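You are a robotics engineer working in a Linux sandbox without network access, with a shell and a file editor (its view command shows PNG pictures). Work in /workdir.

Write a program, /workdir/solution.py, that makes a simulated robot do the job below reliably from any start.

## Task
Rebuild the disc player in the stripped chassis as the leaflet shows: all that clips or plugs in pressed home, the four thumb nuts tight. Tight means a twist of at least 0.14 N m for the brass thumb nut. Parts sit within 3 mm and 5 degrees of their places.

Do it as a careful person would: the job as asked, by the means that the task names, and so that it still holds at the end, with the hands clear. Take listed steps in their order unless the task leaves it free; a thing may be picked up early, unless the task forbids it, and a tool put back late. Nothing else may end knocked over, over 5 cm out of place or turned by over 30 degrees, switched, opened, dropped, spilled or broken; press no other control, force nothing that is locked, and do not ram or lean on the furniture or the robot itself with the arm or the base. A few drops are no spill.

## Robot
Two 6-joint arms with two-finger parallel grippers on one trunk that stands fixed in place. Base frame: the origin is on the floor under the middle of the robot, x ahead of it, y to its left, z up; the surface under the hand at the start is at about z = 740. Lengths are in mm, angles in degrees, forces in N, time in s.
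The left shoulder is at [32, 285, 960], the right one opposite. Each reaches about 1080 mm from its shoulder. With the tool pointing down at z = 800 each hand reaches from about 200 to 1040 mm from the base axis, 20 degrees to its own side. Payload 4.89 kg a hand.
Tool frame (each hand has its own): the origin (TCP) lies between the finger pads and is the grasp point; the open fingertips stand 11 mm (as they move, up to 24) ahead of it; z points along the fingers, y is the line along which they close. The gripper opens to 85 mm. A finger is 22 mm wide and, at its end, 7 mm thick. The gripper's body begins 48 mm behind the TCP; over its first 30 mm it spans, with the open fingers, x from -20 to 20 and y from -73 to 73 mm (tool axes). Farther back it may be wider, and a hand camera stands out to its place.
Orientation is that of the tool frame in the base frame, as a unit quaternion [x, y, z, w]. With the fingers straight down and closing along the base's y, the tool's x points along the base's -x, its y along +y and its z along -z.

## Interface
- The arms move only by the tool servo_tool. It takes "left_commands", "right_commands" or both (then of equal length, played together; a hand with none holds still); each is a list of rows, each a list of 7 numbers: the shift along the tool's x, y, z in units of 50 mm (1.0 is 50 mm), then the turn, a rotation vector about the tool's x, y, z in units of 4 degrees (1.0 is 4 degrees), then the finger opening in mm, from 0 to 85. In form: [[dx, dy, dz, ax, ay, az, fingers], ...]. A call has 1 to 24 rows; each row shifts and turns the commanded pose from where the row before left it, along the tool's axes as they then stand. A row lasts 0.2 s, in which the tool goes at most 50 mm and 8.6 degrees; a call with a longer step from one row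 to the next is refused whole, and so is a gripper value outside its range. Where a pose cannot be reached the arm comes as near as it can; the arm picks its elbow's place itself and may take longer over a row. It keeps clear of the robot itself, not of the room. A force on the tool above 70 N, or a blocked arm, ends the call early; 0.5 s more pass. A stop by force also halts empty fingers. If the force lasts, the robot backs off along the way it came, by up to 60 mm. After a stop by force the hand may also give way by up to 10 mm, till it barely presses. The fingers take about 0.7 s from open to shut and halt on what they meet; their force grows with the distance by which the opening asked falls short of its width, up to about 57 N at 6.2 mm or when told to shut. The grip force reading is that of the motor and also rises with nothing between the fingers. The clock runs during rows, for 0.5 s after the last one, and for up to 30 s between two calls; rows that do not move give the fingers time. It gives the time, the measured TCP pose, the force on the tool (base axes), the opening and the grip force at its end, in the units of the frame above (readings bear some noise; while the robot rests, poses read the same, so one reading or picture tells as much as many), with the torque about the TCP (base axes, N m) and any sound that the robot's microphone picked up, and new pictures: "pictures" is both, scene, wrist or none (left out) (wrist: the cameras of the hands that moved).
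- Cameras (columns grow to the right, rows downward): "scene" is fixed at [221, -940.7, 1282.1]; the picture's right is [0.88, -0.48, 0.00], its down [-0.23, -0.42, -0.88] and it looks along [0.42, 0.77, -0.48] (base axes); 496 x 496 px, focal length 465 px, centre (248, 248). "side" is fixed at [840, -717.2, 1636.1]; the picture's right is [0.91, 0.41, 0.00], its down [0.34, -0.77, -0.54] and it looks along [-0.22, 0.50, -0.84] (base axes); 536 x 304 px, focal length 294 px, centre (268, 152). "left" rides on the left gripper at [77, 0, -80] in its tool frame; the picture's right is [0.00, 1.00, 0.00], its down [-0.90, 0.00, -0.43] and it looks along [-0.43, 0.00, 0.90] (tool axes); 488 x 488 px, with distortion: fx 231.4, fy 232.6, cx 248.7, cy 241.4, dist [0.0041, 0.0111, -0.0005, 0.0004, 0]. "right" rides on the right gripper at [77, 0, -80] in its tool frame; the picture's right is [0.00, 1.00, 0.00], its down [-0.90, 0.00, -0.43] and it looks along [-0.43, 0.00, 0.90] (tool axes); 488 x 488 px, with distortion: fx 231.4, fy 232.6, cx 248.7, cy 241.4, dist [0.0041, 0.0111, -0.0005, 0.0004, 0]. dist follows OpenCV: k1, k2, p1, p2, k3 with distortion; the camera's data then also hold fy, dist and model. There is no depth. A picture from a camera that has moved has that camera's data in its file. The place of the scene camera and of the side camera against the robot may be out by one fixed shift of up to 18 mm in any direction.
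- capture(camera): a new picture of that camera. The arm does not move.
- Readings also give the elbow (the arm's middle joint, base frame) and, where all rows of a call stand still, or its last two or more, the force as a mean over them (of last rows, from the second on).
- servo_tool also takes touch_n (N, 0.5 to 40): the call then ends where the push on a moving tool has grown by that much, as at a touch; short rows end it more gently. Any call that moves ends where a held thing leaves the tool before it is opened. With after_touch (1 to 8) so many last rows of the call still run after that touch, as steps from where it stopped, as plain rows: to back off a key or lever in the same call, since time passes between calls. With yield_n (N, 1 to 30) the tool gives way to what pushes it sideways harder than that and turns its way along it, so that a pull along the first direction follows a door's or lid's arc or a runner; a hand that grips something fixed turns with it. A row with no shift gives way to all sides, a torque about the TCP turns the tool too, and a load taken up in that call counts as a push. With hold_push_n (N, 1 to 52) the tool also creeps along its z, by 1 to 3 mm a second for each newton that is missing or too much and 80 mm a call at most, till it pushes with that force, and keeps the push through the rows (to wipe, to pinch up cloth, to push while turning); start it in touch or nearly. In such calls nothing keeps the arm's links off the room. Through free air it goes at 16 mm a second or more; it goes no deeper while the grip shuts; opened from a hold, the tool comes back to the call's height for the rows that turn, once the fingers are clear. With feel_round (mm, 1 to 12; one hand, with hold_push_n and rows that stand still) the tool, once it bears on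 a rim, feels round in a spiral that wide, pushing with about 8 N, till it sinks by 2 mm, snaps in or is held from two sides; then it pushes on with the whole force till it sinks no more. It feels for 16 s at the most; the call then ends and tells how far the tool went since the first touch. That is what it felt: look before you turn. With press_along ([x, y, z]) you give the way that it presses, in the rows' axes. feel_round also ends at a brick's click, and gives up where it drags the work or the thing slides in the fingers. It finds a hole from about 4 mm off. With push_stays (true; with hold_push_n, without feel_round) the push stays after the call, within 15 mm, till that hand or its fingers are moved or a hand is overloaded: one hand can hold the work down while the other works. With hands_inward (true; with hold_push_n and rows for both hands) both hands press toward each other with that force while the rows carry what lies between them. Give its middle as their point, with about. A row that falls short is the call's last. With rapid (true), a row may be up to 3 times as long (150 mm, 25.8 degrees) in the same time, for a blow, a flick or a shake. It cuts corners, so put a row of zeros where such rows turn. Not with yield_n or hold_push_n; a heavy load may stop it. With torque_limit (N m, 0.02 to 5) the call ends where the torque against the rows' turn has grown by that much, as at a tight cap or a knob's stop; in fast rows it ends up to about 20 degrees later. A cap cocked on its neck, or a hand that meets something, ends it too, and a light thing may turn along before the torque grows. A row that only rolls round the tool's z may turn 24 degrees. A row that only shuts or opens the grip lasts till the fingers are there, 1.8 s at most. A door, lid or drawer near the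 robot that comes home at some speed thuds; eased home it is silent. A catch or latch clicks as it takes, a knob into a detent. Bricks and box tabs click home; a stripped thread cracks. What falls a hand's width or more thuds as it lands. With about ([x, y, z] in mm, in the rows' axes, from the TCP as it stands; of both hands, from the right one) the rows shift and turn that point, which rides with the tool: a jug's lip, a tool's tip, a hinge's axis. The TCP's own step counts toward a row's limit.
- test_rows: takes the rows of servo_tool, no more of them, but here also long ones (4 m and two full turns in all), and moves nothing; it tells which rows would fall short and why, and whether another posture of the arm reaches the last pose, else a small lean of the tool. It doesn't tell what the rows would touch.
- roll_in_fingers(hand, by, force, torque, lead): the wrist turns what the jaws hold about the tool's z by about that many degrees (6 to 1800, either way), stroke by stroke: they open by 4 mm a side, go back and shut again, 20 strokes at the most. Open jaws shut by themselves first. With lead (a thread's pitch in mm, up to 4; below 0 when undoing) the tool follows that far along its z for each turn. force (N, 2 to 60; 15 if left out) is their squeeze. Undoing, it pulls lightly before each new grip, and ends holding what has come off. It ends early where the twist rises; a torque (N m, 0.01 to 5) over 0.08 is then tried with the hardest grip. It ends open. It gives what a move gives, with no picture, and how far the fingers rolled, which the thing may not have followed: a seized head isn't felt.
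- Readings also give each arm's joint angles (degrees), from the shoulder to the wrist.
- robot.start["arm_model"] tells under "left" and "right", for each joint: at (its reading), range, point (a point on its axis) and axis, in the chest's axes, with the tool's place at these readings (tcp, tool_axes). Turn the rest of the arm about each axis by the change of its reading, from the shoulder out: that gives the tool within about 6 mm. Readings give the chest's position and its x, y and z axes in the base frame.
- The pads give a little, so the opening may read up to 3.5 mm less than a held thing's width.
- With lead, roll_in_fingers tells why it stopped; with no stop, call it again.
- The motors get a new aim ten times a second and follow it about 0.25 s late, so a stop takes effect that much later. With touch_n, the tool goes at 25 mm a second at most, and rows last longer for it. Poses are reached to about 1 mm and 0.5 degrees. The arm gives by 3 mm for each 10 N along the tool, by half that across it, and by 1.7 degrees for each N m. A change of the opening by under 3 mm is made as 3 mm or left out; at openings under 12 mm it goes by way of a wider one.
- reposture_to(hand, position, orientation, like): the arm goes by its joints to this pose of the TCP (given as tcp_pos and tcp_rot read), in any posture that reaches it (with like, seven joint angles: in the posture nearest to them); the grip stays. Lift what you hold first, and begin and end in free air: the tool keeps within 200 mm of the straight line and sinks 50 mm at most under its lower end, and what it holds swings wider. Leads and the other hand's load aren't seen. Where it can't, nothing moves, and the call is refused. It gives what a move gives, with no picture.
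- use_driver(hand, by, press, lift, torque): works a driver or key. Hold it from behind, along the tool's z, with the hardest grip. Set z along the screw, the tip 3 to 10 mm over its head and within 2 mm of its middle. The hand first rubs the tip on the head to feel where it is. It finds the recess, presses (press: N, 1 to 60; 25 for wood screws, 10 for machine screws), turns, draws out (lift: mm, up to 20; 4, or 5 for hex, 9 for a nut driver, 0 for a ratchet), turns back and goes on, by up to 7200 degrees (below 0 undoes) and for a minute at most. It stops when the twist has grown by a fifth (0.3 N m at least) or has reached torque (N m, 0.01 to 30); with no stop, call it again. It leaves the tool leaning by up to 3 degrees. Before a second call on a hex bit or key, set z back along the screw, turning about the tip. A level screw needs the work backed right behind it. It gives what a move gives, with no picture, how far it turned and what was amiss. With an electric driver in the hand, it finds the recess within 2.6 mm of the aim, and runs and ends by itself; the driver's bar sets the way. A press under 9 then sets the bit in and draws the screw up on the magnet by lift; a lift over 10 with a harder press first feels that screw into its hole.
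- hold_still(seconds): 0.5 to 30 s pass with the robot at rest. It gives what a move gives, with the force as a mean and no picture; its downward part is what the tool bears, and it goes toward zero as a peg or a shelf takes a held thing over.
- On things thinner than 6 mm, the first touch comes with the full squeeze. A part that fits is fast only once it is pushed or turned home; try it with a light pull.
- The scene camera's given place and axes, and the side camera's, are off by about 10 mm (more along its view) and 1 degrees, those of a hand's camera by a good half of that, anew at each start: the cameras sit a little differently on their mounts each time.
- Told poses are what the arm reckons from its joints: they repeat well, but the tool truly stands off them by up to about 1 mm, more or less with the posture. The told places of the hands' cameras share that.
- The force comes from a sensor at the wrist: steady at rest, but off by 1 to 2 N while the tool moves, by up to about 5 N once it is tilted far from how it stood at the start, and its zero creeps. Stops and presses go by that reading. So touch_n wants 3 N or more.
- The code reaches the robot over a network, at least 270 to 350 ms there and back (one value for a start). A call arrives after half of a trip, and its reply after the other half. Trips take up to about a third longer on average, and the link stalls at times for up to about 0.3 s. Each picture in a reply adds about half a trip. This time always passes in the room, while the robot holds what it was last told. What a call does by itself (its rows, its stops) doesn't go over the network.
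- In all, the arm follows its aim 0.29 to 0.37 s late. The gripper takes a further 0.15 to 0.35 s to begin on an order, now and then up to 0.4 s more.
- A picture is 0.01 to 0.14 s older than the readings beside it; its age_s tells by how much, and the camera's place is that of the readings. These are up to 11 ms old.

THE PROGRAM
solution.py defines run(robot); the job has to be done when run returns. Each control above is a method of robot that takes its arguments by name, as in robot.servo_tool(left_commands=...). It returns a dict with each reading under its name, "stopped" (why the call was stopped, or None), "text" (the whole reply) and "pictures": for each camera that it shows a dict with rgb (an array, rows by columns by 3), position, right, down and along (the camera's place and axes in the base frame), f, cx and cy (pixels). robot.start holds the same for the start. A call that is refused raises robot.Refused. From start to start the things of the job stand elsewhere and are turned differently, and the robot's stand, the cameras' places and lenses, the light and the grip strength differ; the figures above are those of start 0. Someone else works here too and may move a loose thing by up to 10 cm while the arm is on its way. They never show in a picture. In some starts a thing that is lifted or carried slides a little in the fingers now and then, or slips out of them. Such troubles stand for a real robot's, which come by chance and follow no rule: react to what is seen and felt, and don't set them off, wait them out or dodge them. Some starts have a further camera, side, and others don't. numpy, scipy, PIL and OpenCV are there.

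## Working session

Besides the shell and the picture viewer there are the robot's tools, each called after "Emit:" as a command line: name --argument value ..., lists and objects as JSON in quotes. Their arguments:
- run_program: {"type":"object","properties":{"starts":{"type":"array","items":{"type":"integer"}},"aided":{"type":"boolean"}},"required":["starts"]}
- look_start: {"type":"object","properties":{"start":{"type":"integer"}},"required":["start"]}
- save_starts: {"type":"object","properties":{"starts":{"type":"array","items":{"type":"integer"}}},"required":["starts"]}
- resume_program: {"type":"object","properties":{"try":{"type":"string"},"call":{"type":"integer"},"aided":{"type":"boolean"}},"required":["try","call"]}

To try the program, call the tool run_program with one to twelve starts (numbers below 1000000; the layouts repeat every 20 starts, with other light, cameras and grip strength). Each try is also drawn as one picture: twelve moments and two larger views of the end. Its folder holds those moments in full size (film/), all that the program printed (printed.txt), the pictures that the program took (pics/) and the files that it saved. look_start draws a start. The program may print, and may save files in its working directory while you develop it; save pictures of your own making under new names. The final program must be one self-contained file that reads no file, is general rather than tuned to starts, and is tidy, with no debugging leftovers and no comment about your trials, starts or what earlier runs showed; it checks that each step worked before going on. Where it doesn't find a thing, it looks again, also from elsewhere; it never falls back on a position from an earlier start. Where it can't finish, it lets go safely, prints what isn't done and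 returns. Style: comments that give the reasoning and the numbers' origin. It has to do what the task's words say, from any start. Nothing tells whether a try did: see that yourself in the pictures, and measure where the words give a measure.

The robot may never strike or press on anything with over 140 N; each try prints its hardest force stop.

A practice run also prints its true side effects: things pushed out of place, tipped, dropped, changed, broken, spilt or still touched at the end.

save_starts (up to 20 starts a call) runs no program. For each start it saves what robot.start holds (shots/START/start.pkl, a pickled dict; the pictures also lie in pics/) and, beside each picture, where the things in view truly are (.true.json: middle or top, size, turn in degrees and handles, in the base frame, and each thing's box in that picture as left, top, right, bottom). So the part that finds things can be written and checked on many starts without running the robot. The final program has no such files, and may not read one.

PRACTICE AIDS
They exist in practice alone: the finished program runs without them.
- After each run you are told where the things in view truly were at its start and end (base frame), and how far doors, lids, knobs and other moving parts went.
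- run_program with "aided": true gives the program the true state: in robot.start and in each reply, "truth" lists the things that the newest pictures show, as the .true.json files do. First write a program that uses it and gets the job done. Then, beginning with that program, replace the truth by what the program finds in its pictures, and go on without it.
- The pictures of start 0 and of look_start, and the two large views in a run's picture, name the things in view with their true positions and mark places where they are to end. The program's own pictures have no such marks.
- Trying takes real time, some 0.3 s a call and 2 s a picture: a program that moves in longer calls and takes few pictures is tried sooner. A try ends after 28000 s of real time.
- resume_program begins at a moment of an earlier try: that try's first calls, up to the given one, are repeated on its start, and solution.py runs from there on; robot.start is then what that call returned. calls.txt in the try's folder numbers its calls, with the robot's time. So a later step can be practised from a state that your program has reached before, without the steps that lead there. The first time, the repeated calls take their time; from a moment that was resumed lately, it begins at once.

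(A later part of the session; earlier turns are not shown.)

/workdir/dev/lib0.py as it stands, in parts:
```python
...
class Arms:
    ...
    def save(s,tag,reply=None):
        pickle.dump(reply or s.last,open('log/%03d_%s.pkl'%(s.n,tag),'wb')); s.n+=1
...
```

Emit:
run_program --starts '[230,231,234,235,237,238,239,240,241,242,243,250]'

```text
start 230: the program ran to its end; ended at 1838 s after 457 calls; force stops 0; side effects: none; picture: runs/071_start230/film.png
truly, at the start (base frame, mm): stripped player chassis middle [727.0, -75.0, 777.0], turned -90.0 degrees; mains switch block middle [840.0, 347.0, 762.0], turned 78.0 degrees; blue rubber damper middle [604.0, 134.0, 746.0], turned -65.0 degrees; blue rubber damper middle [502.0, 119.0, 746.0], turned -77.0 degrees; blue rubber damper middle [913.0, 161.0, 754.0], turned -34.0 degrees; black disc drive middle [697.0, 210.0, 764.0], turned -90.0 degrees; blue display board middle [874.0, -296.0, 753.0], turned -84.0 degrees; black front panel middle [884.0, -35.0, 771.0], turned -90.0 degrees; brown mains board middle [834.0, 215.0, 762.0], turned 0.0 degrees; green decoder board middle [700.0, -337.0, 762.0], turned -90.0 degrees; white ceramic fuse middle [897.0, 290.0, 751.0], turned -2.0 degrees; finned cooler middle [814.0, -313.0, 758.0], turned -90.0 degrees; tuner module middle [759.0, -405.0, 754.0], turned 165.0 degrees; brass thumb nut middle [786.0, -442.0, 754.0], turned 105.0 degrees; brass thumb nut middle [604.0, -506.0, 748.0], turned -124.0 degrees; brass thumb nut middle [820.0, -438.0, 754.0], turned -173.0 degrees
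truly, at the end (base frame, mm): stripped player chassis middle [726.0, -75.0, 777.0], turned -90.0 degrees; mains switch block middle [818.0, 63.0, 791.0], turned -90.0 degrees; black disc drive middle [734.0, -67.0, 791.0], turned -90.0 degrees; blue display board middle [651.0, -191.0, 781.0], turned -90.0 degrees; black front panel middle [634.0, -75.0, 786.0], turned -90.0 degrees; brown mains board middle [734.0, 63.0, 785.0], turned -90.0 degrees; green decoder board middle [741.0, -203.0, 785.0], turned -90.0 degrees; white ceramic fuse middle [694.0, 63.0, 782.0], turned -90.0 degrees; finned cooler middle [700.0, -201.0, 786.0], turned -90.0 degrees; tuner module middle [748.0, -234.0, 790.0], turned -90.0 degrees; brass thumb nut middle [790.0, -123.0, 788.0], turned 110.0 degrees; brass thumb nut middle [678.0, -123.0, 788.0], turned -165.0 degrees; brass thumb nut middle [790.0, -11.0, 788.0], turned -146.0 degrees; brass thumb nut middle [678.0, -11.0, 788.0], turned -37.0 degrees; grey clamp bridge middle [734.0, -67.0, 806.0], turned -90.0 degrees
The player is rebuilt.

start 231: the program ran to its end; ended at 1892 s after 492 calls; force stops 0; side effects: none; picture: runs/071_start231/film.png
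truly, at the start (base frame, mm): stripped player chassis middle [677.0, 75.0, 777.0], turned -90.0 degrees; mains switch block middle [802.0, 466.0, 762.0], turned -142.0 degrees; blue rubber damper middle [622.0, 473.0, 754.0], turned -70.0 degrees; blue rubber damper middle [629.0, 508.0, 754.0], turned -104.0 degrees; blue rubber damper middle [694.0, 524.0, 749.0], turned 161.0 degrees; black disc drive middle [605.0, 363.0, 764.0], turned 104.0 degrees; blue display board middle [889.0, -353.0, 752.0], turned 50.0 degrees; black front panel middle [834.0, 115.0, 771.0], turned -90.0 degrees; brown mains board middle [784.0, 365.0, 762.0], turned 0.0 degrees; green decoder board middle [650.0, -187.0, 762.0], turned -90.0 degrees; white ceramic fuse middle [876.0, 475.0, 751.0], turned 44.0 degrees; finned cooler middle [717.0, -281.0, 758.0], turned -6.0 degrees; tuner module middle [766.0, -237.0, 766.0], turned -90.0 degrees; brass thumb nut middle [629.0, -266.0, 754.0], turned -15.0 degrees; brass thumb nut middle [568.0, -326.0, 754.0], turned -150.0 degrees; brass thumb nut middle [787.0, -183.0, 754.0], turned -168.0 degrees
truly, at the end (base frame, mm): stripped player chassis middle [676.0, 75.0, 777.0], turned -90.0 degrees; mains switch block middle [769.0, 213.0, 791.0], turned -90.0 degrees; black disc drive middle [684.0, 82.0, 791.0], turned -90.0 degrees; blue display board middle [602.0, -41.0, 781.0], turned -90.0 degrees; black front panel middle [585.0, 74.0, 786.0], turned -90.0 degrees; brown mains board middle [684.0, 213.0, 785.0], turned -90.0 degrees; green decoder board middle [691.0, -53.0, 785.0], turned -90.0 degrees; white ceramic fuse middle [644.0, 212.0, 782.0], turned 90.0 degrees; finned cooler middle [650.0, -51.0, 786.0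], turned -90.0 degrees; tuner module middle [699.0, -84.0, 790.0], turned -90.0 degrees; brass thumb nut middle [740.0, 139.0, 788.0], turned 3.0 degrees; brass thumb nut middle [628.0, 139.0, 788.0], turned -129.0 degrees; brass thumb nut middle [628.0, 27.0, 788.0], turned 139.0 degrees; brass thumb nut middle [740.0, 27.0, 788.0], turned -32.0 degrees; grey clamp bridge middle [684.0, 82.0, 806.0], turned -90.0 degrees; blue cloth middle [663.0, -486.0, 761.0], its own corners [[793.0, -534.0, 741.0], [747.0, -459.0, 741.0], [599.0, -423.0, 741.0], [532.0, -566.0, 762.0]], 28% lying open
The player is rebuilt.

start 234: the program ran to its end; ended at 1715 s after 433 calls; force stops 0; side effects: none; picture: runs/071_start234/film.png
truly, at the start (base frame, mm): stripped player chassis middle [627.0, 75.0, 777.0], turned -90.0 degrees; mains switch block middle [690.0, 528.0, 759.0], turned 42.0 degrees; blue rubber damper middle [350.0, 252.0, 746.0], turned -22.0 degrees; blue rubber damper middle [550.0, 502.0, 754.0], turned -13.0 degrees; blue rubber damper middle [691.0, 396.0, 754.0], turned -155.0 degrees; blue rubber damper middle [805.0, 315.0, 754.0], turned 92.0 degrees; black disc drive middle [551.0, 360.0, 764.0], turned 7.0 degrees; blue display board middle [754.0, -327.0, 753.0], turned -119.0 degrees; black front panel middle [784.0, 115.0, 771.0], turned -90.0 degrees; brown mains board middle [819.0, 473.0, 762.0], turned 77.0 degrees; green decoder board middle [600.0, -187.0, 762.0], turned -90.0 degrees; white ceramic fuse middle [643.0, 420.0, 751.0], turned 87.0 degrees; finned cooler middle [747.0, -163.0, 758.0], turned 7.0 degrees; tuner module middle [619.0, -258.0, 754.0], turned -23.0 degrees; brass thumb nut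 middle [532.0, -271.0, 754.0], turned -104.0 degrees; brass thumb nut middle [540.0, -321.0, 754.0], turned 12.0 degrees
truly, at the end (base frame, mm): stripped player chassis middle [625.0, 75.0, 777.0], turned -90.0 degrees; mains switch block middle [718.0, 214.0, 791.0], turned -90.0 degrees; blue rubber damper middle [689.0, 28.0, 769.0], turned -42.0 degrees; black disc drive middle [634.0, 83.0, 791.0], turned -90.0 degrees; blue display board middle [551.0, -40.0, 781.0], turned -90.0 degrees; black front panel middle [535.0, 75.0, 786.0], turned -90.0 degrees; brown mains board middle [633.0, 213.0, 785.0], turned -90.0 degrees; green decoder board middle [641.0, -53.0, 785.0], turned -90.0 degrees; white ceramic fuse middle [593.0, 214.0, 782.0], turned 90.0 degrees; finned cooler middle [600.0, -51.0, 786.0], turned -90.0 degrees; tuner module middle [648.0, -84.0, 790.0], turned -90.0 degrees; brass thumb nut middle [689.0, 140.0, 788.0], turned -89.0 degrees; brass thumb nut middle [689.0, 28.0, 788.0], turned 27.0 degrees; brass thumb nut middle [577.0, 139.0, 788.0], turned 31.0 degrees; brass thumb nut middle [577.0, 27.0, 788.0], turned 150.0 degrees; grey clamp bridge middle [634.0, 83.0, 806.0], turned 90.0 degrees
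The player is rebuilt.

start 235: the program ran to its end; ended at 1713 s after 456 calls; force stops 0; side effects: none; picture: runs/071_start235/film.png
truly, at the start (base frame, mm): stripped player chassis middle [577.0, 25.0, 777.0], turned -90.0 degrees; mains switch block middle [716.0, 417.0, 762.0], turned -90.0 degrees; blue rubber damper middle [557.0, 456.0, 754.0], turned 74.0 degrees; blue rubber damper middle [374.0, 314.0, 746.0], turned 81.0 degrees; blue rubber damper middle [626.0, 406.0, 754.0], turned 36.0 degrees; blue rubber damper middle [769.0, 427.0, 754.0], turned 140.0 degrees; black disc drive middle [547.0, 310.0, 764.0], turned -90.0 degrees; blue display board middle [726.0, -347.0, 766.0], turned -90.0 degrees; black front panel middle [734.0, 65.0, 771.0], turned -90.0 degrees; brown mains board middle [684.0, 315.0, 762.0], turned 0.0 degrees; green decoder board middle [550.0, -237.0, 762.0], turned -90.0 degrees; white ceramic fuse middle [621.0, 449.0, 751.0], turned 63.0 degrees; finned cooler middle [679.0, -365.0, 758.0], turned -54.0 degrees; tuner module middle [679.0, -268.0, 755.0], turned 82.0 degrees; brass thumb nut middle [491.0, -333.0, 754.0], turned 5.0 degrees; brass thumb nut middle [484.0, -367.0, 754.0], turned 80.0 degrees
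truly, at the end (base frame, mm): stripped player chassis middle [576.0, 25.0, 777.0], turned -90.0 degrees; mains switch block middle [668.0, 164.0, 791.0], turned -90.0 degrees; blue rubber damper middle [640.0, -23.0, 769.0], turned 62.0 degrees; black disc drive middle [584.0, 33.0, 791.0], turned -90.0 degrees; blue display board middle [502.0, -92.0, 781.0], turned -90.0 degrees; black front panel middle [485.0, 24.0, 786.0], turned -90.0 degrees; brown mains board middle [583.0, 163.0, 785.0], turned -90.0 degrees; green decoder board middle [591.0, -103.0, 785.0], turned -90.0 degrees; white ceramic fuse middle [543.0, 163.0, 782.0], turned 90.0 degrees; finned cooler middle [550.0, -101.0, 786.0], turned -90.0 degrees; tuner module middle [599.0, -134.0, 790.0], turned -90.0 degrees; brass thumb nut middle [528.0, -23.0, 788.0], turned -50.0 degrees; brass thumb nut middle [528.0, 89.0, 788.0], turned 152.0 degrees; brass thumb nut middle [640.0, -23.0, 788.0], turned 150.0 degrees; brass thumb nut middle [640.0, 89.0, 788.0], turned -151.0 degrees; grey clamp bridge middle [584.0, 33.0, 806.0], turned -90.0 degrees
The player is rebuilt.

start 237: the program ran to its end; ended at 1875 s after 466 calls; force stops 0; side effects: none; picture: runs/071_start237/film.png
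truly, at the start (base frame, mm): stripped player chassis middle [577.0, 25.0, 777.0], turned -90.0 degrees; mains switch block middle [792.0, 448.0, 759.0], turned 57.0 degrees; blue rubber damper middle [329.0, 339.0, 746.0], turned 28.0 degrees; blue rubber damper middle [565.0, 481.0, 747.0], turned 168.0 degrees; blue rubber damper middle [791.0, 328.0, 746.0], turned -11.0 degrees; blue rubber damper middle [639.0, 451.0, 754.0], turned 60.0 degrees; black disc drive middle [547.0, 310.0, 764.0], turned -90.0 degrees; blue display board middle [763.0, -354.0, 753.0], turned 13.0 degrees; black front panel middle [734.0, 65.0, 771.0], turned -90.0 degrees; brown mains board middle [684.0, 315.0, 762.0], turned 0.0 degrees; green decoder board middle [550.0, -237.0, 762.0], turned -90.0 degrees; white ceramic fuse middle [765.0, 261.0, 751.0], turned 87.0 degrees; finned cooler middle [661.0, -228.0, 758.0], turned 34.0 degrees; tuner module middle [583.0, -335.0, 754.0], turned 98.0 degrees; brass thumb nut middle [524.0, -324.0, 754.0], turned 93.0 degrees; brass thumb nut middle [608.0, -386.0, 754.0], turned 174.0 degrees
truly, at the end (base frame, mm): stripped player chassis middle [577.0, 25.0, 777.0], turned -90.0 degrees; mains switch block middle [669.0, 163.0, 791.0], turned -90.0 degrees; blue rubber damper middle [640.0, -23.0, 769.0], turned 14.0 degrees; black disc drive middle [585.0, 33.0, 791.0], turned -90.0 degrees; blue display board middle [502.0, -91.0, 781.0], turned -90.0 degrees; black front panel middle [486.0, 25.0, 786.0], turned -90.0 degrees; brown mains board middle [585.0, 163.0, 785.0], turned -90.0 degrees; green decoder board middle [592.0, -103.0, 785.0], turned -90.0 degrees; white ceramic fuse middle [545.0, 163.0, 782.0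], turned 90.0 degrees; finned cooler middle [551.0, -101.0, 786.0], turned 90.0 degrees; tuner module middle [600.0, -134.0, 790.0], turned -90.0 degrees; brass thumb nut middle [529.0, 89.0, 788.0], turned 113.0 degrees; brass thumb nut middle [641.0, 89.0, 788.0], turned -153.0 degrees; brass thumb nut middle [641.0, -23.0, 788.0], turned 60.0 degrees; brass thumb nut middle [529.0, -23.0, 788.0], turned -150.0 degrees; grey clamp bridge middle [585.0, 33.0, 806.0], turned -90.0 degrees
damper: it is not where it was
thumb nut: it slipped out of the fingers
The player is rebuilt.

start 238: the program ran to its end; ended at 1772 s after 446 calls; force stops 0; side effects: none; picture: runs/071_start238/film.png
truly, at the start (base frame, mm): stripped player chassis middle [627.0, -25.0, 777.0], turned -90.0 degrees; mains switch block middle [846.0, 357.0, 759.0], turned -48.0 degrees; blue rubber damper middle [449.0, 173.0, 746.0], turned 16.0 degrees; blue rubber damper middle [458.0, 367.0, 746.0], turned 30.0 degrees; blue rubber damper middle [636.0, 406.0, 754.0], turned 125.0 degrees; blue rubber damper middle [693.0, 423.0, 749.0], turned 173.0 degrees; black disc drive middle [597.0, 260.0, 764.0], turned -90.0 degrees; blue display board middle [816.0, -419.0, 753.0], turned 125.0 degrees; black front panel middle [784.0, 15.0, 771.0], turned -90.0 degrees; brown mains board middle [734.0, 265.0, 762.0], turned 0.0 degrees; green decoder board middle [547.0, -277.0, 762.0], turned 83.0 degrees; white ceramic fuse middle [680.0, 401.0, 751.0], turned 177.0 degrees; finned cooler middle [708.0, -390.0, 758.0], turned -150.0 degrees; tuner module middle [642.0, -374.0, 754.0], turned -146.0 degrees; brass thumb nut middle [558.0, -402.0, 754.0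], turned -127.0 degrees; brass thumb nut middle [661.0, -477.0, 749.0], turned -175.0 degrees
truly, at the end (base frame, mm): stripped player chassis middle [627.0, -25.0, 777.0], turned -90.0 degrees; mains switch block middle [720.0, 112.0, 791.0], turned -90.0 degrees; black disc drive middle [635.0, -17.0, 791.0], turned -90.0 degrees; blue display board middle [552.0, -140.0, 781.0], turned -90.0 degrees; black front panel middle [536.0, -25.0, 786.0], turned -90.0 degrees; brown mains board middle [635.0, 113.0, 785.0], turned -90.0 degrees; green decoder board middle [641.0, -153.0, 785.0], turned -90.0 degrees; white ceramic fuse middle [595.0, 113.0, 782.0], turned 90.0 degrees; finned cooler middle [600.0, -151.0, 786.0], turned -90.0 degrees; tuner module middle [649.0, -184.0, 790.0], turned -90.0 degrees; brass thumb nut middle [691.0, -73.0, 788.0], turned -99.0 degrees; brass thumb nut middle [579.0, -73.0, 788.0], turned -106.0 degrees; brass thumb nut middle [691.0, 39.0, 788.0], turned -130.0 degrees; brass thumb nut middle [579.0, 39.0, 788.0], turned 141.0 degrees; grey clamp bridge middle [635.0, -17.0, 806.0], turned -90.0 degrees; blue cloth middle [612.0, -585.0, 760.0], its own corners [[744.0, -628.0, 741.0], [697.0, -559.0, 741.0], [547.0, -522.0, 742.0], [482.0, -666.0, 762.0]], 28% lying open
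The player is rebuilt.

start 239: the program ran to its end; ended at 1857 s after 461 calls; force stops 0; side effects: none; picture: runs/071_start239/film.png
truly, at the start (base frame, mm): stripped player chassis middle [677.0, 75.0, 777.0], turned -90.0 degrees; mains switch block middle [788.0, 507.0, 762.0], turned 142.0 degrees; blue rubber damper middle [536.0, 546.0, 746.0], turned -109.0 degrees; blue rubber damper middle [512.0, 388.0, 746.0], turned 121.0 degrees; blue rubber damper middle [723.0, 491.0, 754.0], turned 116.0 degrees; blue rubber damper middle [865.0, 468.0, 754.0], turned -66.0 degrees; black disc drive middle [647.0, 360.0, 764.0], turned -90.0 degrees; blue display board middle [788.0, -319.0, 753.0], turned 32.0 degrees; black front panel middle [834.0, 115.0, 771.0], turned -90.0 degrees; brown mains board middle [784.0, 365.0, 762.0], turned 0.0 degrees; green decoder board middle [650.0, -187.0, 762.0], turned -90.0 degrees; white ceramic fuse middle [845.0, 455.0, 751.0], turned -96.0 degrees; finned cooler middle [768.0, -203.0, 758.0], turned -35.0 degrees; tuner module middle [693.0, -303.0, 754.0], turned -136.0 degrees; brass thumb nut middle [611.0, -279.0, 754.0], turned 138.0 degrees; brass thumb nut middle [554.0, -371.0, 746.0], turned -95.0 degrees
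truly, at the end (base frame, mm): stripped player chassis middle [678.0, 75.0, 777.0], turned -90.0 degrees; mains switch block middle [771.0, 212.0, 791.0], turned -90.0 degrees; blue rubber damper middle [631.0, 139.0, 769.0], turned -142.0 degrees; blue rubber damper middle [743.0, 138.0, 769.0], turned 117.0 degrees; blue rubber damper middle [742.0, 26.0, 769.0], turned 106.0 degrees; blue rubber damper middle [630.0, 27.0, 769.0], turned -72.0 degrees; black disc drive middle [686.0, 83.0, 791.0], turned -90.0 degrees; blue display board middle [603.0, -41.0, 781.0], turned -90.0 degrees; black front panel middle [588.0, 74.0, 786.0], turned -90.0 degrees; brown mains board middle [687.0, 213.0, 785.0], turned -90.0 degrees; green decoder board middle [693.0, -54.0, 785.0], turned -90.0 degrees; white ceramic fuse middle [647.0, 213.0, 782.0], turned -90.0 degrees; finned cooler middle [652.0, -51.0, 786.0], turned -90.0 degrees; tuner module middle [700.0, -85.0, 790.0], turned -90.0 degrees; brass thumb nut middle [743.0, 138.0, 788.0], turned 154.0 degrees; brass thumb nut middle [630.0, 27.0, 788.0], turned -177.0 degrees
switch: it slipped out of the fingers
switch: it is not where it was
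drive: it is not where it was
The player is rebuilt.

start 240: the program ran to its end; ended at 1831 s after 492 calls; force stops 0; side effects: none; picture: runs/071_start240/film.png
truly, at the start (base frame, mm): stripped player chassis middle [577.0, -75.0, 777.0], turned -90.0 degrees; mains switch block middle [701.0, 339.0, 762.0], turned 76.0 degrees; blue rubber damper middle [298.0, 323.0, 746.0], turned 168.0 degrees; blue rubber damper middle [307.0, 283.0, 746.0], turned -122.0 degrees; blue rubber damper middle [760.0, 185.0, 754.0], turned -33.0 degrees; blue rubber damper middle [603.0, 374.0, 747.0], turned -180.0 degrees; black disc drive middle [516.0, 212.0, 764.0], turned -17.0 degrees; blue display board middle [794.0, -505.0, 751.0], turned -58.0 degrees; black front panel middle [734.0, -35.0, 771.0], turned -90.0 degrees; brown mains board middle [684.0, 215.0, 762.0], turned 0.0 degrees; green decoder board middle [550.0, -337.0, 762.0], turned -90.0 degrees; white ceramic fuse middle [808.0, 297.0, 743.0], turned -143.0 degrees; finned cooler middle [669.0, -324.0, 758.0], turned 25.0 degrees; tuner module middle [655.0, -438.0, 754.0], turned 167.0 degrees; brass thumb nut middle [515.0, -410.0, 754.0], turned -179.0 degrees; brass thumb nut middle [609.0, -477.0, 754.0], turned 46.0 degrees
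truly, at the end (base frame, mm): stripped player chassis middle [576.0, -75.0, 777.0], turned -90.0 degrees; mains switch block middle [668.0, 63.0, 791.0], turned -90.0 degrees; blue rubber damper middle [528.0, -11.0, 769.0], turned 127.0 degrees; blue rubber damper middle [640.0, -11.0, 769.0], turned -119.0 degrees; blue rubber damper middle [641.0, -122.0, 769.0], turned 41.0 degrees; blue rubber damper middle [529.0, -123.0, 769.0], turned -25.0 degrees; black disc drive middle [584.0, -67.0, 791.0], turned -90.0 degrees; blue display board middle [502.0, -191.0, 781.0], turned -90.0 degrees; black front panel middle [485.0, -76.0, 786.0], turned -90.0 degrees; brown mains board middle [584.0, 63.0, 785.0], turned -90.0 degrees; green decoder board middle [592.0, -203.0, 785.0], turned -90.0 degrees; white ceramic fuse middle [544.0, 63.0, 782.0], turned -90.0 degrees; finned cooler middle [551.0, -201.0, 786.0], turned 91.0 degrees; tuner module middle [599.0, -234.0, 790.0], turned -90.0 degrees; brass thumb nut middle [640.0, -11.0, 788.0], turned -149.0 degrees; brass thumb nut middle [640.0, -123.0, 788.0], turned 72.0 degrees
damper: it did not go home
damper: the fingers met something
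The player is rebuilt.

start 241: the program ran to its end; ended at 1726 s after 445 calls; force stops 0; side effects: none; picture: runs/071_start241/film.png
truly, at the start (base frame, mm): stripped player chassis middle [577.0, -75.0, 777.0], turned -90.0 degrees; mains switch block middle [632.0, 361.0, 762.0], turned -71.0 degrees; blue rubber damper middle [452.0, 259.0, 746.0], turned -50.0 degrees; blue rubber damper middle [398.0, 132.0, 746.0], turned -67.0 degrees; blue rubber damper middle [666.0, 304.0, 754.0], turned 152.0 degrees; blue rubber damper middle [767.0, 148.0, 754.0], turned 8.0 degrees; black disc drive middle [547.0, 210.0, 764.0], turned -90.0 degrees; blue display board middle [779.0, -505.0, 753.0], turned 41.0 degrees; black front panel middle [734.0, -35.0, 771.0], turned -90.0 degrees; brown mains board middle [684.0, 215.0, 762.0], turned 0.0 degrees; green decoder board middle [488.0, -325.0, 762.0], turned -98.0 degrees; white ceramic fuse middle [800.0, 209.0, 743.0], turned -44.0 degrees; finned cooler middle [618.0, -325.0, 758.0], turned -149.0 degrees; tuner module middle [612.0, -389.0, 754.0], turned -110.0 degrees; brass thumb nut middle [667.0, -418.0, 754.0], turned 92.0 degrees; brass thumb nut middle [642.0, -467.0, 754.0], turned -116.0 degrees
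truly, at the end (base frame, mm): stripped player chassis middle [577.0, -75.0, 777.0], turned -90.0 degrees; mains switch block middle [669.0, 64.0, 791.0], turned -90.0 degrees; blue rubber damper middle [641.0, -122.0, 769.0], turned -37.0 degrees; black disc drive middle [584.0, -66.0, 791.0], turned -90.0 degrees; blue display board middle [503.0, -190.0, 781.0], turned -90.0 degrees; black front panel middle [485.0, -76.0, 786.0], turned -90.0 degrees; brown mains board middle [584.0, 63.0, 785.0], turned -90.0 degrees; green decoder board middle [592.0, -203.0, 785.0], turned -90.0 degrees; white ceramic fuse middle [544.0, 63.0, 782.0], turned 90.0 degrees; finned cooler middle [551.0, -201.0, 786.0], turned -90.0 degrees; tuner module middle [600.0, -234.0, 790.0], turned -90.0 degrees; brass thumb nut middle [528.0, -11.0, 788.0], turned 172.0 degrees; brass thumb nut middle [641.0, -122.0, 788.0], turned -90.0 degrees; brass thumb nut middle [640.0, -10.0, 788.0], turned -159.0 degrees; brass thumb nut middle [529.0, -123.0, 788.0], turned -11.0 degrees; grey clamp bridge middle [584.0, -66.0, 806.0], turned 90.0 degrees
The player is rebuilt.

start 242: the program ran to its end; ended at 1742 s after 431 calls; force stops 0; side effects: none; picture: runs/071_start242/film.png
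truly, at the start (base frame, mm): stripped player chassis middle [577.0, -25.0, 777.0], turned -90.0 degrees; mains switch block middle [662.0, 371.0, 762.0], turned 135.0 degrees; blue rubber damper middle [368.0, 222.0, 746.0], turned -154.0 degrees; blue rubber damper middle [420.0, 217.0, 746.0], turned -82.0 degrees; blue rubber damper middle [718.0, 353.0, 754.0], turned 6.0 degrees; blue rubber damper middle [743.0, 318.0, 754.0], turned -123.0 degrees; black disc drive middle [547.0, 260.0, 764.0], turned -90.0 degrees; blue display board middle [757.0, -456.0, 753.0], turned 54.0 degrees; black front panel middle [734.0, 15.0, 771.0], turned -90.0 degrees; brown mains board middle [684.0, 265.0, 762.0], turned 0.0 degrees; green decoder board middle [492.0, -270.0, 762.0], turned 85.0 degrees; white ceramic fuse middle [726.0, 407.0, 751.0], turned 62.0 degrees; finned cooler middle [672.0, -294.0, 758.0], turned 11.0 degrees; tuner module middle [673.0, -386.0, 754.0], turned 85.0 degrees; brass thumb nut middle [598.0, -360.0, 754.0], turned -17.0 degrees; brass thumb nut middle [415.0, -423.0, 746.0], turned -17.0 degrees
truly, at the end (base frame, mm): stripped player chassis middle [576.0, -24.0, 777.0], turned -90.0 degrees; mains switch block middle [668.0, 113.0, 791.0], turned -90.0 degrees; blue rubber damper middle [640.0, -72.0, 769.0], turned -138.0 degrees; blue rubber damper middle [527.0, 39.0, 769.0], turned -98.0 degrees; blue rubber damper middle [528.0, -73.0, 769.0], turned 22.0 degrees; blue rubber damper middle [640.0, 40.0, 769.0], turned -121.0 degrees; black disc drive middle [584.0, -16.0, 791.0], turned -90.0 degrees; blue display board middle [502.0, -141.0, 781.0], turned -90.0 degrees; black front panel middle [485.0, -25.0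, 786.0], turned -90.0 degrees; brown mains board middle [583.0, 114.0, 785.0], turned -90.0 degrees; green decoder board middle [591.0, -152.0, 785.0], turned -90.0 degrees; white ceramic fuse middle [543.0, 114.0, 782.0], turned 90.0 degrees; finned cooler middle [550.0, -151.0, 786.0], turned 90.0 degrees; tuner module middle [599.0, -183.0, 790.0], turned -90.0 degrees; brass thumb nut middle [639.0, 40.0, 788.0], turned 21.0 degrees; brass thumb nut middle [527.0, 39.0, 788.0], turned 23.0 degrees
The player is rebuilt.

start 243: the program ran to its end; ended at 1824 s after 470 calls; force stops 0; side effects: none; picture: runs/071_start243/film.png
truly, at the start (base frame, mm): stripped player chassis middle [627.0, -25.0, 777.0], turned -90.0 degrees; mains switch block middle [848.0, 428.0, 754.0], turned -69.0 degrees; blue rubber damper middle [606.0, 384.0, 754.0], turned -70.0 degrees; blue rubber damper middle [468.0, 242.0, 746.0], turned -103.0 degrees; blue rubber damper middle [676.0, 429.0, 747.0], turned 50.0 degrees; blue rubber damper middle [783.0, 373.0, 754.0], turned 33.0 degrees; black disc drive middle [597.0, 260.0, 764.0], turned -90.0 degrees; blue display board middle [804.0, -407.0, 753.0], turned -16.0 degrees; black front panel middle [784.0, 15.0, 771.0], turned -90.0 degrees; brown mains board middle [734.0, 265.0, 762.0], turned 0.0 degrees; green decoder board middle [600.0, -287.0, 762.0], turned -90.0 degrees; white ceramic fuse middle [802.0, 318.0, 751.0], turned -2.0 degrees; finned cooler middle [709.0, -287.0, 758.0], turned 93.0 degrees; tuner module middle [718.0, -364.0, 754.0], turned -45.0 degrees; brass thumb nut middle [588.0, -412.0, 754.0], turned 66.0 degrees; brass thumb nut middle [537.0, -462.0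, 754.0], turned 78.0 degrees
truly, at the end (base frame, mm): stripped player chassis middle [627.0, -24.0, 777.0], turned -90.0 degrees; mains switch block middle [719.0, 113.0, 791.0], turned -90.0 degrees; blue rubber damper middle [578.0, 40.0, 769.0], turned -114.0 degrees; blue rubber damper middle [691.0, 40.0, 769.0], turned -104.0 degrees; blue rubber damper middle [578.0, -73.0, 769.0], turned -157.0 degrees; blue rubber damper middle [691.0, -73.0, 769.0], turned 32.0 degrees; black disc drive middle [635.0, -16.0, 791.0], turned -90.0 degrees; blue display board middle [553.0, -140.0, 781.0], turned -90.0 degrees; black front panel middle [536.0, -25.0, 786.0], turned -90.0 degrees; brown mains board middle [634.0, 114.0, 785.0], turned -90.0 degrees; green decoder board middle [642.0, -152.0, 785.0], turned -90.0 degrees; white ceramic fuse middle [594.0, 113.0, 782.0], turned -90.0 degrees; finned cooler middle [601.0, -151.0, 786.0], turned 90.0 degrees; tuner module middle [650.0, -183.0, 790.0], turned -90.0 degrees; brass thumb nut middle [690.0, 40.0, 788.0], turned 96.0 degrees; brass thumb nut middle [578.0, 39.0, 788.0], turned 114.0 degrees
drive: it slipped out of the fingers
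The player is rebuilt.

start 250: the program ran to its end; ended at 1843 s after 481 calls; force stops 0; side effects: none; picture: runs/071_start250/film.png
truly, at the start (base frame, mm): stripped player chassis middle [727.0, -75.0, 777.0], turned -90.0 degrees; mains switch block middle [840.0, 347.0, 762.0], turned 78.0 degrees; blue rubber damper middle [604.0, 134.0, 746.0], turned -65.0 degrees; blue rubber damper middle [502.0, 119.0, 746.0], turned -77.0 degrees; blue rubber damper middle [913.0, 161.0, 754.0], turned -34.0 degrees; blue rubber damper middle [900.0, 373.0, 747.0], turned 2.0 degrees; black disc drive middle [697.0, 210.0, 764.0], turned -90.0 degrees; blue display board middle [874.0, -296.0, 753.0], turned -84.0 degrees; black front panel middle [884.0, -35.0, 771.0], turned -90.0 degrees; brown mains board middle [834.0, 215.0, 762.0], turned 0.0 degrees; green decoder board middle [700.0, -337.0, 762.0], turned -90.0 degrees; white ceramic fuse middle [897.0, 290.0, 751.0], turned -2.0 degrees; finned cooler middle [814.0, -313.0, 758.0], turned -90.0 degrees; tuner module middle [759.0, -405.0, 754.0], turned 165.0 degrees; brass thumb nut middle [786.0, -442.0, 754.0], turned 105.0 degrees; brass thumb nut middle [604.0, -506.0, 748.0], turned -124.0 degrees
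truly, at the end (base frame, mm): stripped player chassis middle [725.0, -76.0, 777.0], turned -90.0 degrees; mains switch block middle [817.0, 63.0, 791.0], turned -90.0 degrees; black disc drive middle [733.0, -67.0, 791.0], turned -90.0 degrees; blue display board middle [651.0, -192.0, 781.0], turned -90.0 degrees; black front panel middle [634.0, -76.0, 786.0], turned -90.0 degrees; brown mains board middle [733.0, 62.0, 785.0], turned -90.0 degrees; green decoder board middle [740.0, -203.0, 785.0], turned -90.0 degrees; white ceramic fuse middle [693.0, 63.0, 782.0], turned -90.0 degrees; finned cooler middle [699.0, -202.0, 786.0], turned -90.0 degrees; tuner module middle [748.0, -234.0, 790.0], turned -90.0 degrees; brass thumb nut middle [789.0, -123.0, 788.0], turned 110.0 degrees; brass thumb nut middle [677.0, -124.0, 788.0], turned -159.0 degrees; brass thumb nut middle [677.0, -12.0, 788.0], turned -144.0 degrees; brass thumb nut middle [789.0, -11.0, 788.0], turned -36.0 degrees; grey clamp bridge middle [733.0, -67.0, 806.0], turned -90.0 degrees
damper: the fingers met something
The player is rebuilt.
```

```bash
cd /workdir && cmp solution.py data/solution_v15.py && echo same && ls runs/071_start239 && ls runs/071_start239/film && ls runs/071_start239/pics | tail -20 && cat dev/sheet2.py
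```

```text
same
calls.txt
film
film.png
pics
printed.txt
solution.py
00_0s.png
01_46s.png
02_123s.png
03_154s.png
04_220s.png
05_363s.png
06_521s.png
07_725s.png
08_1049s.png
09_1258s.png
10_1544s.png
11_1857s.png
485_left.json
485_left.png
486_left.json
486_left.png
487_left.json
487_left.png
488_left.json
488_left.png
489_left.json
489_left.png
490_left.json
490_left.png
496_left.json
496_left.png
512_left.json
512_left.png
513_left.json
513_left.png
514_left.json
514_left.png
import sys,json,glob,os
from PIL import Image, ImageDraw
run,size=sys.argv[1],int(sys.argv[2]);ns=sys.argv[3:];cols=1800//size
W=Image.new('RGB',(min(cols,len(ns))*size,-(-len(ns)//cols)*size))
for i,n in enumerate(ns):
    f=glob.glob(f'/workdir/runs/{run}/pics/{int(n):03d}_*.png')[0]
    im=Image.open(f).rotate(180).resize((size,size));ImageDraw.Draw(im).text((4,4),n,fill=(255,255,0));W.paste(im,((i%cols)*size,(i//cols)*size))
W.save('/workdir/view/a.png')
```

View /workdir/runs/071_start239/film.png

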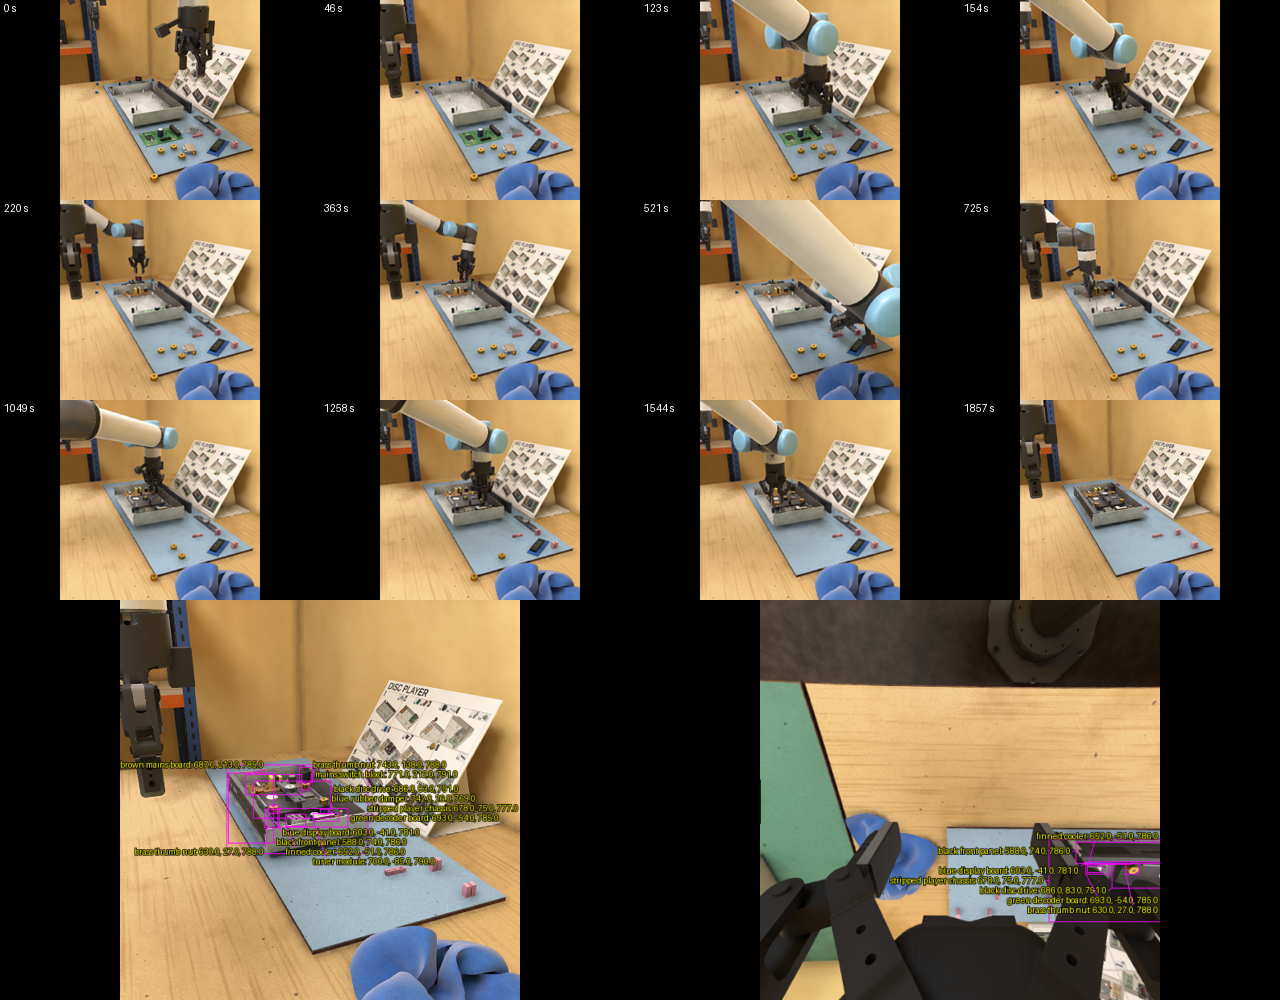

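```bash
cd /workdir && python3 - <<'E'
import glob
from PIL import Image, ImageDraw
S=488
runs=[239,240,242,243]
W=Image.new('RGB',(3*S,len(runs)*S))
for r,n in enumerate(runs):
    fs=sorted(glob.glob(f'runs/071_start{n}/pics/*.png'))[-3:]
    for i,f in enumerate(fs):
        im=Image.open(f).convert('RGB').rotate(180).resize((S,S))
        ImageDraw.Draw(im).text((4,4),f'{n} '+f.split('/')[-1],fill=(255,255,0))
        W.paste(im,(i*S,r*S))
W.save('view/end071.png')
E
for n in 239 240 242 243; do echo "== $n"; cat runs/071_start$n/printed.txt; grep -n "roll_in" runs/071_start$n/calls.txt | cut -c1-220; done; sed -n '2590,2672p' solution.py
```

```text
== 239
switch: it slipped out of the fingers
switch: it is not where it was
drive: it is not where it was
The player is rebuilt.
322:322 916.9 s roll_in_fingers
324:324 979.6 s roll_in_fingers
326:326 1049.2 s roll_in_fingers
328:328 1063.1 s roll_in_fingers
343:343 1124.9 s roll_in_fingers
345:345 1188.2 s roll_in_fingers
347:347 1258.0 s roll_in_fingers
349:349 1271.9 s roll_in_fingers
362:362 1332.7 s roll_in_fingers
365:365 1396.2 s roll_in_fingers
367:367 1466.2 s roll_in_fingers
370:370 1481.1 s roll_in_fingers
384:384 1543.1 s roll_in_fingers
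386:386 1606.1 s roll_in_fingers
388:388 1678.2 s roll_in_fingers
390:390 1692.0 s roll_in_fingers
== 240
damper: it did not go home
damper: the fingers met something
The player is rebuilt.
338:338 855.0 s roll_in_fingers
340:340 919.4 s roll_in_fingers
342:342 990.4 s roll_in_fingers
344:344 1004.1 s roll_in_fingers
357:357 1064.3 s roll_in_fingers
359:359 1126.9 s roll_in_fingers
361:361 1197.1 s roll_in_fingers
363:363 1210.9 s roll_in_fingers
378:378 1273.9 s roll_in_fingers
380:380 1336.4 s roll_in_fingers
382:382 1405.7 s roll_in_fingers
384:384 1419.3 s roll_in_fingers
402:402 1484.1 s roll_in_fingers
404:404 1547.5 s roll_in_fingers
407:407 1619.4 s roll_in_fingers
409:409 1632.8 s roll_in_fingers
== 242
The player is rebuilt.
294:294 768.6 s roll_in_fingers
296:296 834.0 s roll_in_fingers
298:298 906.4 s roll_in_fingers
300:300 921.1 s roll_in_fingers
314:314 985.9 s roll_in_fingers
316:316 1051.2 s roll_in_fingers
318:318 1124.5 s roll_in_fingers
320:320 1138.6 s roll_in_fingers
336:336 1206.2 s roll_in_fingers
338:338 1272.4 s roll_in_fingers
340:340 1344.1 s roll_in_fingers
342:342 1358.5 s roll_in_fingers
356:356 1420.8 s roll_in_fingers
358:358 1485.7 s roll_in_fingers
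360:360 1557.5 s roll_in_fingers
362:362 1571.4 s roll_in_fingers
== 243
drive: it slipped out of the fingers
The player is rebuilt.
332:332 881.7 s roll_in_fingers
334:334 944.6 s roll_in_fingers
336:336 1014.4 s roll_in_fingers
338:338 1028.7 s roll_in_fingers
351:351 1088.9 s roll_in_fingers
353:353 1152.5 s roll_in_fingers
355:355 1223.0 s roll_in_fingers
357:357 1236.8 s roll_in_fingers
371:371 1298.6 s roll_in_fingers
373:373 1362.7 s roll_in_fingers
377:377 1435.5 s roll_in_fingers
379:379 1449.4 s roll_in_fingers
396:396 1515.0 s roll_in_fingers
398:398 1578.8 s roll_in_fingers
400:400 1649.3 s roll_in_fingers
402:402 1662.9 s roll_in_fingers
            with contextlib.suppress(Trouble):
                self.look_round([part], spot, hints)

    def draw_back(self, arm):
        """Takes the hand out of any tight place, by the way it came."""
        low = arm is self.active and arm.tool[2, 3] < self.room.frame[2, 3] + 110
        if low and arm.joints(back(arm.aim, 30)) is not None:
            arm.move([back(arm.aim, 30)], stride=5, touch_n=20)

    def look_anew(self, step, shunned, searches):
        """With no move in sight: seeks the step's parts where they seemed to be, then all over, and
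        returns the first plan that comes of it. What cannot be moved may be something else."""
        loose = self.loose(step)
        closer = [functools.partial(self.look_round, loose, part.place[:3, 3])
                  for part in loose if part.place is not None]
        for look in closer + searches:
            if look in searches:  # if its find proves false, the other searches come first
                searches.append(searches.pop(0))
            for part in loose:
                part.place = None
            with contextlib.suppress(Trouble):
                look()
            if plan := self.choose(step, shunned):
                return plan
        raise Stuck("it was not found, or cannot be taken as it lies")

    def attempt(self, step, plan):
        """Has a close look at the plan's part, and moves it if the plan still suits."""
        part, kind = plan.part, plan.part.kind
        if kind.solid is PANEL:  # its far ends need the chassis's yaw to 0.2 degrees
            self.see_chassis(plan.arm)
        suits = self.close_look(plan)
        part.home = not kind.catch and max(kind.apart(part.place, self.seat(step))) < 2.5
        if suits and not part.home:
            self.move_part(step, plan)

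    def carry_out(self, step):
        """Tries a step until it is done. Turning a part over may take three moves by itself."""
        loose, shunned = self.loose(step), []
        searches = self.searches(loose, 170) + self.searches(loose, 260)
        for _ in range(20):
            plan = self.choose(step, shunned) or self.look_anew(step, shunned, searches)
            self.plan_in_hand = plan
            try:
                self.attempt(step, plan)
                if plan.goal.cost:  # a detour grows dearer with use, lest it go in circles
                    shunned.append(plan.tool)
            except Trouble as trouble:
                print(f"{step.name}: {trouble}")
                shunned.append(plan.tool)
                self.recover(plan, isinstance(trouble, Lost))
            if plan.part.home:
                return
        raise Stuck("it failed too often")

    def work(self):
        self.survey()
        for step in STEPS:
            self.carry_out(step)

    def leave(self):
        """Sets down whatever is still held, and takes the hands away."""
        plan, arm = self.plan_in_hand, self.active
        if plan and plan.hold is not None:
            with contextlib.suppress(Trouble):
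                arm.lower(max(arm.tool[2, 3] - BENCH, 1), 4)
            self.let_go(plan)
        if arm:
            try:
                self.park(arm)
            except Trouble:
                arm.move([moved(arm.aim, 100 * Z)], stride=5, touch_n=15)


def run(robot):
    job = Job(robot)
    for stage in (job.work, job.leave):
        try:
            stage()
        except Exception as reason:  # whatever it is, the hand has to let go and the end be told
            print(f"Gave up: {reason}.")
    left = [part.kind.name for part in job.room.parts if not part.home]
    print("Not done: " + ", ".join(left) if left else "The player is rebuilt.")
```

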